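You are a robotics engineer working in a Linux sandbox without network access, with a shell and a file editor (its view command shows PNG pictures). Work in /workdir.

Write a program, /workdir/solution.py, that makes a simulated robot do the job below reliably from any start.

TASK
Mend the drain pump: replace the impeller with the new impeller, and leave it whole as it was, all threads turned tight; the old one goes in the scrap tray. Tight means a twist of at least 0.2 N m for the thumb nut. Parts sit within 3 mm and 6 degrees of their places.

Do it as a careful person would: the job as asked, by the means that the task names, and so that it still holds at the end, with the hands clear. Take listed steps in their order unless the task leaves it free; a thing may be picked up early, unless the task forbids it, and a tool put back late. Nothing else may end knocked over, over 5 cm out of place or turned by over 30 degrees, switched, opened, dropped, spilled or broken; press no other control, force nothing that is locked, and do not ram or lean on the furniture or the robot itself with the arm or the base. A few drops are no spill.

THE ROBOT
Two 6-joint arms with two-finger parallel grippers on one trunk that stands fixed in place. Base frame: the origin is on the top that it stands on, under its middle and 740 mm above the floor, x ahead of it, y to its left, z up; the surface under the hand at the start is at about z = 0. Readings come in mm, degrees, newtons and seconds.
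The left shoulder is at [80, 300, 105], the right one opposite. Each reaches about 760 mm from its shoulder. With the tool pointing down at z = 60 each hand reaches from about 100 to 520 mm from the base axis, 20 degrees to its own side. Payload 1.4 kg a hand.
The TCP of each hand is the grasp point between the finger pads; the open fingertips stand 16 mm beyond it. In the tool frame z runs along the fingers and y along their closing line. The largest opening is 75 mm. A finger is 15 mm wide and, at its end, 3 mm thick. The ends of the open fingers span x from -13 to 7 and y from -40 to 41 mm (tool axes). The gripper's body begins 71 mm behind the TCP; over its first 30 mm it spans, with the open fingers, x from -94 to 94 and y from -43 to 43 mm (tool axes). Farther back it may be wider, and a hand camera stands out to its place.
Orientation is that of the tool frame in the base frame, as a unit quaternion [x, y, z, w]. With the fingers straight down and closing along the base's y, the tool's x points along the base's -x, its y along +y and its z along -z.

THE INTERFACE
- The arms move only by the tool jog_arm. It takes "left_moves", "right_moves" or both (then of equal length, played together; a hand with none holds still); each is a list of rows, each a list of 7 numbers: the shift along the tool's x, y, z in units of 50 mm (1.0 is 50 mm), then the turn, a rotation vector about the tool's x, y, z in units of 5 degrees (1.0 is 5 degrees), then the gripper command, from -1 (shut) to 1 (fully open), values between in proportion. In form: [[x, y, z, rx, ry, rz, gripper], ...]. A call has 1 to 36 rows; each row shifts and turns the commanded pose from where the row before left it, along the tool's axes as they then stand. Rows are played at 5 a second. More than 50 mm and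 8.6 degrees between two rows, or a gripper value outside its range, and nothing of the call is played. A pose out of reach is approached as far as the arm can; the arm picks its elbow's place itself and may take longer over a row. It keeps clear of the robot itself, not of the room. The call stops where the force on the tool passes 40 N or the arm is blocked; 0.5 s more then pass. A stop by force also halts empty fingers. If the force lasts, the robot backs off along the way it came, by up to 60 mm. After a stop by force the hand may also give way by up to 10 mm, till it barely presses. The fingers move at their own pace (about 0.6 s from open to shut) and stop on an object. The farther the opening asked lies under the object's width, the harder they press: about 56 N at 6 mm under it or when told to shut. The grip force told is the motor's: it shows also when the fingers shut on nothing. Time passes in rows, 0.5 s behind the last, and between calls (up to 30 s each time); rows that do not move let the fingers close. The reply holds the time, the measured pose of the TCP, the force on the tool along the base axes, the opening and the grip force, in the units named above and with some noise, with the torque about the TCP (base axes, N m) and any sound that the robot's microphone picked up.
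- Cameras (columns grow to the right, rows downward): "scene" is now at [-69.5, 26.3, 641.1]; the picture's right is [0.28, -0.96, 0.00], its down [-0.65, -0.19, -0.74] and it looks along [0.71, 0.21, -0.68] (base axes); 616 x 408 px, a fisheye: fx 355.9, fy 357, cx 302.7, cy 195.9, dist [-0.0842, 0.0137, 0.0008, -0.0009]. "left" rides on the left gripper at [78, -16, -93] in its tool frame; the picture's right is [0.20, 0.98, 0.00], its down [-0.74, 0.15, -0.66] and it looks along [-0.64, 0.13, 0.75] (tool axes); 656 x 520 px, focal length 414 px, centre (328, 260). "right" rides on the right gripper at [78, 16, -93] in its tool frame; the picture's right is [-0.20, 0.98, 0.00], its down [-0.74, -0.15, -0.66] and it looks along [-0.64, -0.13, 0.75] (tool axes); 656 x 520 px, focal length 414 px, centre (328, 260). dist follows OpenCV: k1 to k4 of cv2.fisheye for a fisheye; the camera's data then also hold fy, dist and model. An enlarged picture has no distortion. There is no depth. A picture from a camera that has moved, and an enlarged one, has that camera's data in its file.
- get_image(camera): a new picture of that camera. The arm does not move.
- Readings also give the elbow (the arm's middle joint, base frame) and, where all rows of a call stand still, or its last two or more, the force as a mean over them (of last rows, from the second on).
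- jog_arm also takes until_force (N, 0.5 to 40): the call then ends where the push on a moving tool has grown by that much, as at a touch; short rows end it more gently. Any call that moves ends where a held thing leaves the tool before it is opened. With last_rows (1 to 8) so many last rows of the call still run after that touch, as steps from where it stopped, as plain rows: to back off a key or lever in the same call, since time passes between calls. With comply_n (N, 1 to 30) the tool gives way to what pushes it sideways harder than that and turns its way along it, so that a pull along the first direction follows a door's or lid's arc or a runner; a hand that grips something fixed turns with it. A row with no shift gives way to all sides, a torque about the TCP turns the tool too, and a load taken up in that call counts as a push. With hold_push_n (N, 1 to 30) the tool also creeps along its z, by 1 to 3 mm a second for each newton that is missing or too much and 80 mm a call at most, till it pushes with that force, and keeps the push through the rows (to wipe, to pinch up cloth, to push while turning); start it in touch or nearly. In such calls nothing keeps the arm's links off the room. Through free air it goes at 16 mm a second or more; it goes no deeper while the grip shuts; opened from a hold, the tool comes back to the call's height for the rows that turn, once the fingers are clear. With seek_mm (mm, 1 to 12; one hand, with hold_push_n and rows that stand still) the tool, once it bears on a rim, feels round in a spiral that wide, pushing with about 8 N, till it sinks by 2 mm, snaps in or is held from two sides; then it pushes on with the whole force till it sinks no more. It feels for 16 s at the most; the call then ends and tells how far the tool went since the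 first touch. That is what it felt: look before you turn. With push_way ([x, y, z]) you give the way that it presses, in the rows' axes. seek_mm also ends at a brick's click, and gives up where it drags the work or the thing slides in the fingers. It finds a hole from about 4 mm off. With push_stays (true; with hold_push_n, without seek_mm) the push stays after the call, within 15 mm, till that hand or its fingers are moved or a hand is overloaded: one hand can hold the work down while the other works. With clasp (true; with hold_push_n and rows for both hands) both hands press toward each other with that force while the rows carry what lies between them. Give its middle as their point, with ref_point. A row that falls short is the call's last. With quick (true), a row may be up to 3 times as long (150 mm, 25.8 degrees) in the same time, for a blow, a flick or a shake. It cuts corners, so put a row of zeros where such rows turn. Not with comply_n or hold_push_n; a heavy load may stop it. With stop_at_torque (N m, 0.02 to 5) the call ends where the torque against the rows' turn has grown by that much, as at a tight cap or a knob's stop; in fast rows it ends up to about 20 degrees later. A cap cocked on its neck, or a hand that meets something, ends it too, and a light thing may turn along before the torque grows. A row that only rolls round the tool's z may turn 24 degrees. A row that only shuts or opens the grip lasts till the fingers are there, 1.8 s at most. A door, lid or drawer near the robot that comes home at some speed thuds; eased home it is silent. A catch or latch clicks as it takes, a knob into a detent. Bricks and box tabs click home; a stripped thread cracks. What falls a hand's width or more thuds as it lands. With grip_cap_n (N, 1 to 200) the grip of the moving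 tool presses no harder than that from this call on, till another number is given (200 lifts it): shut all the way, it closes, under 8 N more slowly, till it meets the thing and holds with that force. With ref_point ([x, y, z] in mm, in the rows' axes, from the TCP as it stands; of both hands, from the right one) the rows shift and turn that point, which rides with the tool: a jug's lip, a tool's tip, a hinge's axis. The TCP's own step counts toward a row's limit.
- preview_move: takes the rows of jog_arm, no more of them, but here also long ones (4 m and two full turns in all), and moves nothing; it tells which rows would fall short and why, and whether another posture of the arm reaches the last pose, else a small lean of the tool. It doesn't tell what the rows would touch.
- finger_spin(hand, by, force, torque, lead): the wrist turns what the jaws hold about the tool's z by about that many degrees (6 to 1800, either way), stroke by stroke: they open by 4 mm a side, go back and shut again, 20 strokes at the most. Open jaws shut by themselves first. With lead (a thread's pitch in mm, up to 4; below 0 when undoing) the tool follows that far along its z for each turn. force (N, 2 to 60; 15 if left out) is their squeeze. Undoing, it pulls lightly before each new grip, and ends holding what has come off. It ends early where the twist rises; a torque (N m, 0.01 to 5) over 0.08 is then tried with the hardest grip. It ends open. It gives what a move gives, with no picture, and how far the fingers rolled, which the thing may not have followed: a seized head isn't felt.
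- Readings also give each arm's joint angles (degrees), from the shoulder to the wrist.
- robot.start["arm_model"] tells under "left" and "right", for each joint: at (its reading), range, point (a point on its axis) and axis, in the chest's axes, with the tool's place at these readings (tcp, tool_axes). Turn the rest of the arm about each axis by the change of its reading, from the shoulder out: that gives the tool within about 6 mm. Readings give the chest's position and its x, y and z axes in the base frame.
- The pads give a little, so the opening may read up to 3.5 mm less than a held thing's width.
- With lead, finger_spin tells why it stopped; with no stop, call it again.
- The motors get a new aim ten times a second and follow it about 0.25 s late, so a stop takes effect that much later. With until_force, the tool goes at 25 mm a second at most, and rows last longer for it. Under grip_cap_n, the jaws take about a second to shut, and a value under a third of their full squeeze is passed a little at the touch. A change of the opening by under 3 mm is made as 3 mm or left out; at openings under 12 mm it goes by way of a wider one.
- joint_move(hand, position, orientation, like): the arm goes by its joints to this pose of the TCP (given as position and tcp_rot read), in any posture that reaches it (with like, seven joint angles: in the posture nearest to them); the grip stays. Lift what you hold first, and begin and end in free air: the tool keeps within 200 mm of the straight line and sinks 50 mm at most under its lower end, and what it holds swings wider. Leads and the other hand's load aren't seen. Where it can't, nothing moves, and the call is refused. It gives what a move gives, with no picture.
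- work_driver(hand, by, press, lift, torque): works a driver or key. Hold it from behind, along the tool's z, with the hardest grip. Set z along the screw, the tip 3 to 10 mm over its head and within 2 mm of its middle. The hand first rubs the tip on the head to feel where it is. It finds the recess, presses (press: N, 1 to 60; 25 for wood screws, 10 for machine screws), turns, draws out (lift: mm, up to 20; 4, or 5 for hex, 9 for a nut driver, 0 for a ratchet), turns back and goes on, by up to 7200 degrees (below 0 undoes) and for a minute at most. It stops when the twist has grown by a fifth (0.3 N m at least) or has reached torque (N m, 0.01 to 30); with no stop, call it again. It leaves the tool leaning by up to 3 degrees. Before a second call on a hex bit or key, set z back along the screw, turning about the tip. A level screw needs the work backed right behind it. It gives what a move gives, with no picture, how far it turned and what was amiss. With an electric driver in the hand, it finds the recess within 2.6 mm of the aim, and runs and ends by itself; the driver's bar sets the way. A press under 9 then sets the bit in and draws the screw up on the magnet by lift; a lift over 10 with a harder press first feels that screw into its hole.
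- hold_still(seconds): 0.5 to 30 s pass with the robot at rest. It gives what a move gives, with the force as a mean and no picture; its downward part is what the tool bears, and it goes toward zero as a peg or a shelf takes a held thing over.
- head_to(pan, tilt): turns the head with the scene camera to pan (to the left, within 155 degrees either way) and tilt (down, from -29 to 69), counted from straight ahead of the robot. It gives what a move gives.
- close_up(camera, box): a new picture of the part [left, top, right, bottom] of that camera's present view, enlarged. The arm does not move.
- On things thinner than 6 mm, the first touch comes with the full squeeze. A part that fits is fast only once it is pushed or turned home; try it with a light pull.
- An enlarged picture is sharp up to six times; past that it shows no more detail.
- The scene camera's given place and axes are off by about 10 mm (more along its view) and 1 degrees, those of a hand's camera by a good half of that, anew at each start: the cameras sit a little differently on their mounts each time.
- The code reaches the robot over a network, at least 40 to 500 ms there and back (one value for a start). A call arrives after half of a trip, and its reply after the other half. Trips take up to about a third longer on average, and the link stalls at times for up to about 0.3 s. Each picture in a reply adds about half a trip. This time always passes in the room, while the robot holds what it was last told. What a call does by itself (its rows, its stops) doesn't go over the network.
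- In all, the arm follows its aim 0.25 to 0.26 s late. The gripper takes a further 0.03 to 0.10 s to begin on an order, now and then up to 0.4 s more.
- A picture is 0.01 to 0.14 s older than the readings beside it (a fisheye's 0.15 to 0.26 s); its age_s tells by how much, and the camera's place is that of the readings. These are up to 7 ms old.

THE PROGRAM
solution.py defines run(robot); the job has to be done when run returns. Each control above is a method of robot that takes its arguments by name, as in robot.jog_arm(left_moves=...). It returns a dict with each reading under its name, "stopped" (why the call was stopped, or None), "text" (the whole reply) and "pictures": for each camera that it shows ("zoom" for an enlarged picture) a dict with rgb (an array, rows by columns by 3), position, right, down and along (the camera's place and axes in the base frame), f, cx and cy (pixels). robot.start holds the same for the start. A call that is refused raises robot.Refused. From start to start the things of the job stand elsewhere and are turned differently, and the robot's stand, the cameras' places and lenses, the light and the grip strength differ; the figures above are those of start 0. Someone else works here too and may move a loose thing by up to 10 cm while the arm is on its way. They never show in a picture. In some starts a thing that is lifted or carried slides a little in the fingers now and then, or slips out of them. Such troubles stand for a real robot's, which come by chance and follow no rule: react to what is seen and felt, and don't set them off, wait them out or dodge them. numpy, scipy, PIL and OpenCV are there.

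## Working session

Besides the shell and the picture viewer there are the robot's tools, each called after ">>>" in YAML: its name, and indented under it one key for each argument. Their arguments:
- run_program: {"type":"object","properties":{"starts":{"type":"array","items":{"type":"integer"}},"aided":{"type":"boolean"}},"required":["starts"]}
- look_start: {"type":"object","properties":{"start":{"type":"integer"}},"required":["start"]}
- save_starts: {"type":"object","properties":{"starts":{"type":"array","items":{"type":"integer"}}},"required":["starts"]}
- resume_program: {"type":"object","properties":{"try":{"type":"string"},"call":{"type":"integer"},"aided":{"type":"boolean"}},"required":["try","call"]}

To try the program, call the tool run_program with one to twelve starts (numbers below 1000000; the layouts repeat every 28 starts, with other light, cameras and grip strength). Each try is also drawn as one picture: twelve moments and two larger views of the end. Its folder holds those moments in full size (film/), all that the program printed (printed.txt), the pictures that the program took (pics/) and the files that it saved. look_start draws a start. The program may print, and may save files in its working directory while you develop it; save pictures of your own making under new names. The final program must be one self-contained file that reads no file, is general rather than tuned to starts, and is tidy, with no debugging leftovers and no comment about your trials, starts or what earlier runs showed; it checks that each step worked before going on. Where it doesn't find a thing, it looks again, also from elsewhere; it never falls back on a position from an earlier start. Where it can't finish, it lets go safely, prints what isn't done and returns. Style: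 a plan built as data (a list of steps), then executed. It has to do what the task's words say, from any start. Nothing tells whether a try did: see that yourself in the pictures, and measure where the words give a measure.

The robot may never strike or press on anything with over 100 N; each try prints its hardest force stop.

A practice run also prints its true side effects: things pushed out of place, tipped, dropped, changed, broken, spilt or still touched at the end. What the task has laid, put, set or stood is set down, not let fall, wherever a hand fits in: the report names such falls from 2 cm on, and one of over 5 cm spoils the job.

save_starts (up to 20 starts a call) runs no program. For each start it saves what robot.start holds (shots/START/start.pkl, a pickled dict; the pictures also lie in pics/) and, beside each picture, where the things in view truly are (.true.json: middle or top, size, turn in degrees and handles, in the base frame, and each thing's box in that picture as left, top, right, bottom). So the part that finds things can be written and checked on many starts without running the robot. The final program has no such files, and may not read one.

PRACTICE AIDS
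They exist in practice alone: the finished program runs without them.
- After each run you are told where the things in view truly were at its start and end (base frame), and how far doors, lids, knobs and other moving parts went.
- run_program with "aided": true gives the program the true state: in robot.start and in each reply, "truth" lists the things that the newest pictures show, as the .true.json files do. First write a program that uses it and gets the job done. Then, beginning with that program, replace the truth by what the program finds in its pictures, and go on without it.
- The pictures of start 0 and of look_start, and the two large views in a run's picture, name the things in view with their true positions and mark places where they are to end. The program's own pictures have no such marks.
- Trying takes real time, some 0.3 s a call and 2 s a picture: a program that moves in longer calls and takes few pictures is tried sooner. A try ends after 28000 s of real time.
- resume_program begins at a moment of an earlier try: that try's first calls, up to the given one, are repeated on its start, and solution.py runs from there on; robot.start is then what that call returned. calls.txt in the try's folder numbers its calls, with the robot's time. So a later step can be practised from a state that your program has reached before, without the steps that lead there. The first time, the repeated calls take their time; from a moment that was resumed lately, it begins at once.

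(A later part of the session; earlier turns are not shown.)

>>> run_program:
  starts: [30,32,37,44,10,11,15,13]
  aided: true

```text
start 30: the program ran to its end; ended at 1222 s after 806 calls; force stops 0; side effects: none; picture: runs/031_start30/film.png
truly, at the start (base frame, mm): pump volute middle [200.0, 44.0, 80.0], turned -90.0 degrees; lint chamber middle [200.0, 57.0, 112.0], turned -90.0 degrees; thumb nut middle [200.0, 96.0, 132.0], turned -90.0 degrees; thumb nut middle [200.0, 4.0, 132.0], turned -90.0 degrees; scrap top [141.0, -164.0, 4.0], turned -149.0 degrees; pump leaflet middle [477.0, -18.0, 133.0], turned -90.0 degrees; scrap tray middle [141.0, -164.0, 11.0], turned -149.0 degrees
truly, at the end (base frame, mm): seal ring middle [201.0, 50.0, 62.0], turned -90.0 degrees; pump volute middle [200.0, 44.0, 80.0], turned -90.0 degrees; lint chamber middle [200.0, 57.0, 112.0], turned -91.0 degrees; new impeller middle [200.0, 50.0, 76.0], turned 150.0 degrees; thumb nut middle [200.0, 96.0, 132.0], turned -89.0 degrees; thumb nut middle [200.0, 4.0, 133.0], turned -54.0 degrees; impeller middle [139.0, -165.0, 16.0], turned -158.0 degrees; scrap top [141.0, -164.0, 4.0], turned -149.0 degrees; scrap tray middle [141.0, -164.0, 11.0], turned -149.0 degrees
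The pump has its new impeller and is closed tight; the old one is in the scrap tray.

start 32: the program ran to its end; ended at 1233 s after 834 calls; force stops 0; side effects: none; picture: runs/031_start32/film.png
truly, at the start (base frame, mm): seal ring middle [250.0, 0.0, 62.0], turned -90.0 degrees; pump volute middle [250.0, -6.0, 80.0], turned -90.0 degrees; lint chamber middle [250.0, 7.0, 112.0], turned -90.0 degrees; new impeller middle [96.0, -176.0, 12.0], turned -144.0 degrees; thumb nut middle [250.0, 46.0, 132.0], turned -90.0 degrees; thumb nut middle [250.0, -46.0, 132.0], turned -90.0 degrees; scrap top [277.0, -218.0, 4.0], turned -66.0 degrees; scrap tray middle [277.0, -218.0, 11.0], turned -66.0 degrees; pump leaflet middle [553.0, -126.0, 133.0], turned -84.0 degrees
truly, at the end (base frame, mm): seal ring middle [251.0, 0.0, 62.0], turned -90.0 degrees; pump volute middle [250.0, -6.0, 80.0], turned -91.0 degrees; lint chamber middle [250.0, 7.0, 112.0], turned -91.0 degrees; new impeller middle [250.0, 0.0, 76.0], turned -30.0 degrees; thumb nut middle [250.0, 46.0, 132.0], turned -94.0 degrees; thumb nut middle [250.0, -46.0, 132.0], turned -26.0 degrees; impeller middle [277.0, -218.0, 16.0], turned -165.0 degrees; scrap top [277.0, -218.0, 4.0], turned -66.0 degrees; scrap tray middle [277.0, -218.0, 11.0], turned -66.0 degrees; pump leaflet middle [553.0, -126.0, 133.0], turned -84.0 degrees
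fit new impeller: the right arm was stopped (out of reach)
fit new impeller: the new impeller has to be taken another way
fit new impeller: the right arm was stopped (out of reach)
fit new impeller: the new impeller sits too high
The pump has its new impeller and is closed tight; the old one is in the scrap tray.

start 37: the program ran to its end; ended at 1337 s after 726 calls; force stops 0; side effects: none; picture: runs/031_start37/film.png
truly, at the start (base frame, mm): pump volute middle [100.0, -94.0, 80.0], turned 90.0 degrees; lint chamber middle [100.0, -107.0, 112.0], turned 90.0 degrees; new impeller middle [-12.0, -121.0, 12.0], turned 108.0 degrees; thumb nut middle [100.0, -146.0, 132.0], turned 90.0 degrees; thumb nut middle [100.0, -54.0, 132.0], turned 90.0 degrees; scrap top [253.0, 97.0, 4.0], turned -14.0 degrees; scrap tray middle [253.0, 97.0, 11.0], turned -14.0 degrees
truly, at the end (base frame, mm): seal ring middle [100.0, -100.0, 62.0], turned 90.0 degrees; pump volute middle [101.0, -94.0, 80.0], turned 90.0 degrees; lint chamber middle [100.0, -107.0, 112.0], turned 90.0 degrees; thumb nut middle [100.0, -146.0, 132.0], turned 45.0 degrees; thumb nut middle [100.0, -54.0, 132.0], turned 169.0 degrees; impeller middle [252.0, 98.0, 16.0], turned 105.0 degrees; scrap top [253.0, 97.0, 4.0], turned -14.0 degrees; scrap tray middle [253.0, 97.0, 11.0], turned -14.0 degrees
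The pump has its new impeller and is closed tight; the old one is in the scrap tray.

start 44: the program ran to its end; ended at 1072 s after 706 calls; force stops 0; side effects: none; picture: runs/031_start44/film.png
truly, at the start (base frame, mm): seal ring middle [200.0, -150.0, 62.0], turned -90.0 degrees; pump volute middle [200.0, -156.0, 80.0], turned -90.0 degrees; lint chamber middle [200.0, -143.0, 112.0], turned -90.0 degrees; new impeller middle [250.0, -290.0, 12.0], turned -11.0 degrees; thumb nut middle [200.0, -104.0, 132.0], turned -90.0 degrees; thumb nut middle [200.0, -196.0, 132.0], turned -90.0 degrees; scrap tray middle [185.0, -436.0, 11.0], turned -75.0 degrees; pump leaflet middle [436.0, -43.0, 133.0], turned -98.0 degrees
truly, at the end (base frame, mm): seal ring middle [200.0, -150.0, 62.0], turned -90.0 degrees; pump volute middle [200.0, -157.0, 80.0], turned -90.0 degrees; lint chamber middle [200.0, -143.0, 112.0], turned -91.0 degrees; new impeller middle [200.0, -150.0, 76.0], turned 30.0 degrees; thumb nut middle [200.0, -104.0, 132.0], turned -135.0 degrees; thumb nut middle [200.0, -196.0, 132.0], turned 46.0 degrees; impeller middle [179.0, -438.0, 16.0], turned 107.0 degrees; scrap top [184.0, -437.0, 4.0], turned -75.0 degrees; scrap tray middle [184.0, -437.0, 11.0], turned -75.0 degrees; pump leaflet middle [436.0, -43.0, 133.0], turned -98.0 degrees
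fit lint chamber: the lint chamber is not where it was
The pump has its new impeller and is closed tight; the old one is in the scrap tray.

start 10: the program ran to its end; ended at 1032 s after 679 calls; force stops 0; side effects: none; picture: runs/031_start10/film.png
truly, at the start (base frame, mm): seal ring middle [250.0, 150.0, 62.0], turned -90.0 degrees; pump volute middle [250.0, 144.0, 80.0], turned -90.0 degrees; lint chamber middle [250.0, 157.0, 112.0], turned -90.0 degrees; new impeller middle [264.0, -5.0, 12.0], turned 172.0 degrees; thumb nut middle [250.0, 196.0, 132.0], turned -90.0 degrees; thumb nut middle [250.0, 104.0, 132.0], turned -90.0 degrees; scrap top [128.0, 61.0, 4.0], turned 108.0 degrees; pump leaflet middle [461.0, 205.0, 133.0], turned -100.0 degrees; scrap tray middle [128.0, 61.0, 11.0], turned 108.0 degrees
truly, at the end (base frame, mm): pump volute middle [249.0, 144.0, 80.0], turned -90.0 degrees; lint chamber middle [249.0, 143.0, 112.0], turned 90.0 degrees; thumb nut middle [250.0, 196.0, 132.0], turned -94.0 degrees; thumb nut middle [250.0, 104.0, 132.0], turned 33.0 degrees; impeller middle [127.0, 62.0, 16.0], turned -82.0 degrees; scrap top [128.0, 61.0, 4.0], turned 108.0 degrees; pump leaflet middle [461.0, 205.0, 133.0], turned -100.0 degrees; scrap tray middle [128.0, 61.0, 11.0], turned 108.0 degrees
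fit lint chamber: the lint chamber is not where it was
fit lint chamber: the pump is not seen
The pump has its new impeller and is closed tight; the old one is in the scrap tray.

start 11: the program ran to its end; ended at 1346 s after 909 calls; force stops 0; side effects: none; picture: runs/031_start11/film.png
truly, at the start (base frame, mm): pump volute middle [250.0, 44.0, 80.0], turned -90.0 degrees; lint chamber middle [250.0, 57.0, 112.0], turned -90.0 degrees; new impeller middle [251.0, -79.0, 12.0], turned -7.0 degrees; thumb nut middle [250.0, 96.0, 132.0], turned -90.0 degrees; thumb nut middle [250.0, 4.0, 132.0], turned -90.0 degrees; scrap top [248.0, -233.0, 4.0], turned -79.0 degrees; scrap tray middle [248.0, -233.0, 11.0], turned -79.0 degrees; pump leaflet middle [413.0, 69.0, 133.0], turned -89.0 degrees
truly, at the end (base frame, mm): seal ring middle [250.0, 50.0, 63.0], turned -90.0 degrees; pump volute middle [250.0, 44.0, 80.0], turned -91.0 degrees; lint chamber middle [250.0, 57.0, 112.0], turned -91.0 degrees; new impeller middle [250.0, 50.0, 76.0], turned -90.0 degrees; thumb nut middle [250.0, 96.0, 132.0], turned -154.0 degrees; thumb nut middle [250.0, 4.0, 133.0], turned -12.0 degrees; impeller middle [248.0, -234.0, 16.0], turned -178.0 degrees; scrap top [248.0, -233.0, 4.0], turned -79.0 degrees; scrap tray middle [248.0, -233.0, 11.0], turned -79.0 degrees; pump leaflet middle [413.0, 69.0, 133.0], turned -89.0 degrees
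tighten second thumb nut: the second thumb nut has to be taken another way
The pump has its new impeller and is closed tight; the old one is in the scrap tray.

start 15: the program ran to its end; ended at 911 s after 545 calls; force stops 0; side effects: none; picture: runs/031_start15/film.png
truly, at the start (base frame, mm): seal ring middle [250.0, 0.0, 62.0], turned -90.0 degrees; pump volute middle [250.0, -6.0, 80.0], turned -90.0 degrees; lint chamber middle [250.0, 7.0, 112.0], turned -90.0 degrees; new impeller middle [158.0, -270.0, 12.0], turned 89.0 degrees; thumb nut middle [250.0, 46.0, 132.0], turned -90.0 degrees; thumb nut middle [250.0, -46.0, 132.0], turned -90.0 degrees; scrap top [294.0, -227.0, 4.0], turned -113.0 degrees; scrap tray middle [294.0, -227.0, 11.0], turned -113.0 degrees; pump leaflet middle [509.0, -52.0, 133.0], turned -92.0 degrees
truly, at the end (base frame, mm): seal ring middle [250.0, 0.0, 63.0], turned -90.0 degrees; pump volute middle [377.0, 340.0, 15.0], turned 0.0 degrees; lint chamber middle [241.0, 200.0, 17.0], turned 28.0 degrees; new impeller middle [187.0, -153.0, 12.0], turned -91.0 degrees; thumb nut middle [126.0, 36.0, 8.0], turned -55.0 degrees; thumb nut middle [126.0, -82.0, 8.0], turned 28.0 degrees; impeller middle [291.0, -229.0, 16.0], turned 176.0 degrees; scrap top [294.0, -227.0, 4.0], turned -113.0 degrees; scrap tray middle [294.0, -227.0, 11.0], turned -113.0 degrees; pump leaflet middle [509.0, -52.0, 133.0], turned -92.0 degrees
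fit new impeller: the right arm was stopped (out of reach)
fit new impeller: the new impeller does not go on
fit new impeller: the new impeller does not go on
fit new impeller: the new impeller does not go on
fit new impeller: the new impeller does not go on
Not done: fit new impeller; fit volute; fit lint chamber; run down first thumb nut; run down second thumb nut; tighten second thumb nut; tighten first thumb nut

start 13: the program ran to its end; ended at 644 s after 366 calls; force stops 0; side effects: none; picture: runs/031_start13/film.png
truly, at the start (base frame, mm): seal ring middle [200.0, 0.0, 62.0], turned -90.0 degrees; pump volute middle [200.0, -6.0, 80.0], turned -90.0 degrees; lint chamber middle [200.0, 7.0, 112.0], turned -90.0 degrees; new impeller middle [186.0, -187.0, 12.0], turned 94.0 degrees; thumb nut middle [200.0, 46.0, 132.0], turned -90.0 degrees; thumb nut middle [200.0, -46.0, 132.0], turned -90.0 degrees; scrap top [287.0, -192.0, 4.0], turned -75.0 degrees; scrap tray middle [287.0, -192.0, 11.0], turned -75.0 degrees; pump leaflet middle [525.0, -17.0, 133.0], turned -93.0 degrees
truly, at the end (base frame, mm): seal ring middle [200.0, 0.0, 63.0], turned -90.0 degrees; pump volute middle [385.0, 25.0, 15.0], turned -127.0 degrees; lint chamber middle [307.0, 247.0, 17.0], turned -2.0 degrees; new impeller middle [200.0, 0.0, 76.0], turned -149.0 degrees; thumb nut middle [211.0, 151.0, 8.0], turned 24.0 degrees; thumb nut middle [332.0, -60.0, 8.0], turned -47.0 degrees; impeller middle [286.0, -190.0, 16.0], turned -163.0 degrees; scrap top [287.0, -192.0, 4.0], turned -75.0 degrees; scrap tray middle [287.0, -192.0, 11.0], turned -75.0 degrees
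unscrew first thumb nut: the pump is not seen
unscrew second thumb nut: the pump is not seen
set aside volute: the left arm was stopped (stopped in row 4 (left hand): the held thing left the tool; the commanded pose is now the measured one)
fit volute: no hand can get at the volute
fit volute: no hand can get at the volute
fit volute: no hand can get at the volute
fit volute: no hand can get at the volute
fit volute: no hand can get at the volute
Not done: fit volute; fit lint chamber; run down first thumb nut; run down second thumb nut; tighten second thumb nut; tighten first thumb nut
```

```bash
cd /workdir; awk '/==== STEP 13/,/==== STEP 14/' runs/031_start10/log.txt | cut -c1-190 | head -75; grep TRUTH runs/031_start10/log.txt | grep -o "('lint[^)]*)" | uniq -c
```

```text
==== STEP 13 fit lint chamber at call 370 t532.9 wall 923
  > choose_grasp lint chamber  
  < choose_grasp ['left', (array([-7.,  0., 26.]), 180)]
  > come_down left lint chamber 
#371 t539.1 jog_ar l n22 [237.0, 318.4, 186.7] F [3.4, 0.3, 2.7] [-0.06, 0.05, -0.14] w 75.1 0.2 
#372 t542.1 jog_ar l n12 [210.4, 391.0, 83.1] F [2.7, 0.5, 1.8] [-0.1, 0.05, -0.08] w 75.1 0.0 
#373 get_image {'camera': 'left'}
   fit 373.1 sight score 0.31 n 349 moved [-15.28   3.71  -0.42   0.48   0.32   3.19] sd [1.86 0.49 1.69 0.75 0.68 0.56] 1.5s
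!! fit lint chamber: the lint chamber is not where it was
  > recover
  > withdraw left
  > withdraw right
#374 t546.4 jog_ar l n12 [223.5, 393.7, 149.6] F [-1.1, -1.9, -0.7] [0.06, 0.04, 0.1] w 75.1 0.0 
#375 head_to {'pan': 0, 'tilt': 60}
#376 get_image {'camera': 'scene'}
  > search_view lint chamber scene  
#377 close_up {'camera': 'scene', 'box': [42, 165, 167, 290]}
   fit 377.1 examine score 0.98 n 60 moved [-29.52  38.19   6.7   -0.52  -0.3  -55.63] sd [ 7.06  5.52 10.33  1.23  1.22  2.22] 3.6s
   fit 377.1 examine score 0.96 n 79 moved [ 2.01 -0.74  2.14 -0.57 -0.63 -0.42] sd [5.82 4.5  8.58 0.97 0.99 1.61] 1.5s
  < search_view 0.9632352941176471
  > choose_grasp lint chamber  
  < choose_grasp ['left', (array([ 1., -0., 26.]), 0)]
  > come_down left lint chamber 
#378 t553.7 jog_ar l n14 [197.1, 481.6, 76.5] F [-1.6, -4.5, -1.3] [0.01, 0.04, -0.11] w 75.1 0.2 
#379 get_image {'camera': 'left'}
   fit 379.1 sight score 0.66 n 388 moved [11.65 -0.11  2.97 -1.08 -1.3  -0.29] sd [0.24 0.3  0.34 0.67 0.49 0.14] 1.1s
#380 t556.0 jog_ar l n2 [199.3, 470.9, 55.9] F [-2.5, -3.2, 0.4] [0.05, 0.02, -0.02] w 75.1 0.1 
#381 get_image {'camera': 'left'}
   fit 381.1 sight score 0.70 n 442 moved [ 0.9   0.34 -0.12 -0.37  0.03  0.03] sd [0.2  0.21 0.28 0.46 0.32 0.12] 1.2s
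#382 t558.8 jog_ar l n4 [199.2, 469.2, 24.0] F [-1.0, -0.2, 1.7] [-0.03, 0.02, -0.05] w 75.1 0.1 
#383 get_image {'camera': 'left'}
   fit 383.1 sight score 0.60 n 597 moved [-0.24 -0.38 -0.23  0.05  0.27 -0.02] sd [0.14 0.14 0.17 0.32 0.21 0.09] 0.3s
#384 t560.1 jog_ar l n1 [199.9, 470.8, 23.3] F [1.0, 2.1, -0.3] [-0.04, 0.01, -0.01] w 75.1 0.1 
#385 t560.9 jog_ar l n1 [200.2, 471.5, 22.3] F [0.4, 2.3, 0.1] [-0.05, 0.06, -0.04] w 75.1 0.0 
#386 t561.8 jog_ar l n1 [200.3, 471.5, 24.0] F [2.1, 4.1, -1.1] [-0.01, -0.05, -0.08] w 75.1 0.1 
#387 t562.6 jog_ar l n1 [200.5, 471.5, 23.8] F [1.0, 0.9, 0.1] [-0.04, -0.02, -0.04] w 75.1 0.0 
#388 t563.6 jog_ar l n1 [200.6, 471.4, 23.8] F [0.2, 1.5, 0.6] [-0.03, -0.03, 0.02] w 55.1 50.5 
#389 t564.5 jog_ar l n1 [199.8, 468.9, 32.2] F [-1.0, -3.3, -3.1] [0.08, -0.09, -0.05] w 55.1 51.0 
  > lift_off left lint chamber 
#390 t566.2 jog_ar l n6 [200.3, 470.4, 78.4] F [0.3, -0.6, -3.5] [0.05, -0.07, 0.03] w 55.1 51.1 
#391 get_image {'camera': 'left'}
   fit 391.1 measure score 0.67 n 547 moved [-0.78 -0.32  0.14 -0.19  0.24  0.31] sd [0.18 0.16 0.23 0.34 0.27 0.09] 0.2s
   fit 391.2 measure score 0.67 n 547 moved [-0.83 -0.39  0.08 -0.34  0.27  0.3 ] sd [0.18 0.17 0.23 0.38 0.27 0.09] 6.7s
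  > choose_spin lint chamber  
  < choose_spin [np.float64(20.782274935393616), (array([239., 145.,  95.]), -91)]
  > carry lint chamber 
#392 t577.7 jog_ar l n17 [313.9, 196.5, 183.6] F [-0.1, 0.9, -2.4] [0.04, -0.07, -0.06] w 55.1 51.6 
#393 t578.9 jog_ar l n3 [238.3, 147.1, 173.5] F [1.6, 2.0, -1.4] [-0.02, -0.11, -0.02] w 55.1 51.4 
  > slip_on lint chamber 
  > gauge left 
#394 get_image {'camera': 'left'}
   fit 394.1 sight score 0.50 n 186 moved [ 7.18  8.96  0.21  0.73 -0.82  0.12] sd [0.31 0.19 0.95 0.16 0.22 0.24] 2.4s
   fit 394.2 measure score 0.64 n 542 moved [-0.03  0.05 -0.    0.07 -0.02 -0.05] sd [0.17 0.14 0.22 0.32 0.26 0.09] 0.3s
   fit 394.3 measure score 0.66 n 542 moved [-0.09  0.02 -0.08  0.05  0.07 -0.06] sd [0.17 0.15 0.22 0.35 0.27 0.09] 6.8s
    miss [ 0.24 -2.37 54.59 -0.34  0.35  0.22]
!! fit lint chamber: the pump is not seen
  > recover
  > withdraw left
#395 get_image {'camera': 'left'}
   fit 395.1 measure score 0.66 n 543 moved [-0.01 -0.02 -0.   -0.03  0.03  0.  ] sd [0.17 0.14 0.22 0.32 0.26 0.08] 0.3s
   fit 395.2 measure score 0.68 n 543 moved [-0.15 -0.17 -0.18 -0.28  0.24 -0.05] sd [0.16 0.17 0.21 0.38 0.26 0.09] 8.7s
  > withdraw right
  > choose_spin lint chamber  
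  < choose_spin [np.float64(20.705650983946953), (array([239., 145.,  95.]), -91)]
  > carry lint chamber 
#396 t596.3 jog_ar l n1 [239.2, 147.7, 173.1] F [-2.0, -0.1, -1.1] [0.06, 0.01, 0.01] w 55.1 50.9 
  > slip_on lint chamber 
  > gauge left 
#397 get_image {'camera': 'left'}
   fit 397.1 sight score 0.54 n 176 moved [ 7.16  8.86 -0.38  0.8  -0.68 -0.36] sd [0.3  0.17 0.84 0.18 0.27 0.24] 3.0s
   fit 397.2 measure score 0.68 n 539 moved [ 0.02 -0.03  0.03 -0.04 -0.   -0.03] sd [0.17 0.15 0.22 0.34 0.25 0.09] 0.3s
   fit 397.3 measure score 0.71 n 533 moved [-0.12 -0.16 -0.14 -0.31  0.18 -0.07] sd [0.17 0.17 0.21 0.38 0.26 0.09] 9.2s
    miss [-4.88 -9.12 54.77 -0.99  0.99  0.08]
  > line_up lint chamber 
#398 t607.0 jog_ar l n2 [246.6, 143.9, 164.5] F [1.7, -0.5, 2.5] [0.12, 0.06, -0.01] w 55.1 50.3 
      8 ('lint chamber', [250.0, 157.0, 112.0], -90.0, 0)
      5 ('lint chamber', [219.0, 389.0, 17.0], 91.0, 0)
      1 ('lint chamber', [250.0, 143.0, 112.0], 90.0, 0)
      1 ('lint chamber', [250.0, 144.0, 112.0], 90.0, 1)
      4 ('lint chamber', [249.0, 143.0, 112.0], 90.0, 0)
```

```bash
cd /workdir && ls src dev runs && wc -l src/*.py
```

```text
dev:
__pycache__
base0.py
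bundle.py
bundle2.py
calls.py
cmds.py
dbg.py
e1.py
e10.py
e11.py
e12.py
e13.py
e14.py
e15.py
e16.py
e17.py
e18.py
e19.py
e2.py
e20.py
e21.py
e3.py
e4.py
e5.py
e6.py
e7.py
e8.py
e9.py
ed.py
fitguard.py
fric.py
full.py
guard.pkl
hdr.py
kin.py
lib.py
mates.py
model0.py
offline.py
replay.py
servo.py
stiff.py
survey
t_grip.py
t_plan.py
t_spots.py
t_tray.py
tight.py
vis0.py
vis1.py
x0.py

runs:
002_start0
004_start0
005_start0
006_start0
007_start1
007_start3
007_start8
008_start0
009_start0
010_start0
011_start0
012_start0
013_start0
014_start0
015_start0
016_start0
017_start0
018_start0
019_start0
020_start0
021_start0
022_start0
023_start0
023_start1
023_start2
023_start3
023_start4
023_start5
023_start6
023_start7
023_start8
024_start10
024_start11
024_start12
024_start13
024_start14
024_start15
024_start16
024_start17
024_start9
025_start0
026_start0
027_start0
027_start1
027_start3
028_start0
028_start3
029_start0
030_start16
030_start2
030_start4
030_start9
031_start10
031_start11
031_start13
031_start15
031_start30
031_start32
031_start37
031_start44

src:
10_geometry.py
20_shapes.py
30_vision.py
40_arm.py
50_things.py
60_bench.py
70_scout.py
75_skills.py
80_plan.py
  151 src/10_geometry.py
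  145 src/20_shapes.py
  227 src/30_vision.py
  183 src/40_arm.py
  146 src/50_things.py
  186 src/60_bench.py
  157 src/70_scout.py
  299 src/75_skills.py
   54 src/80_plan.py
 1548 total
```

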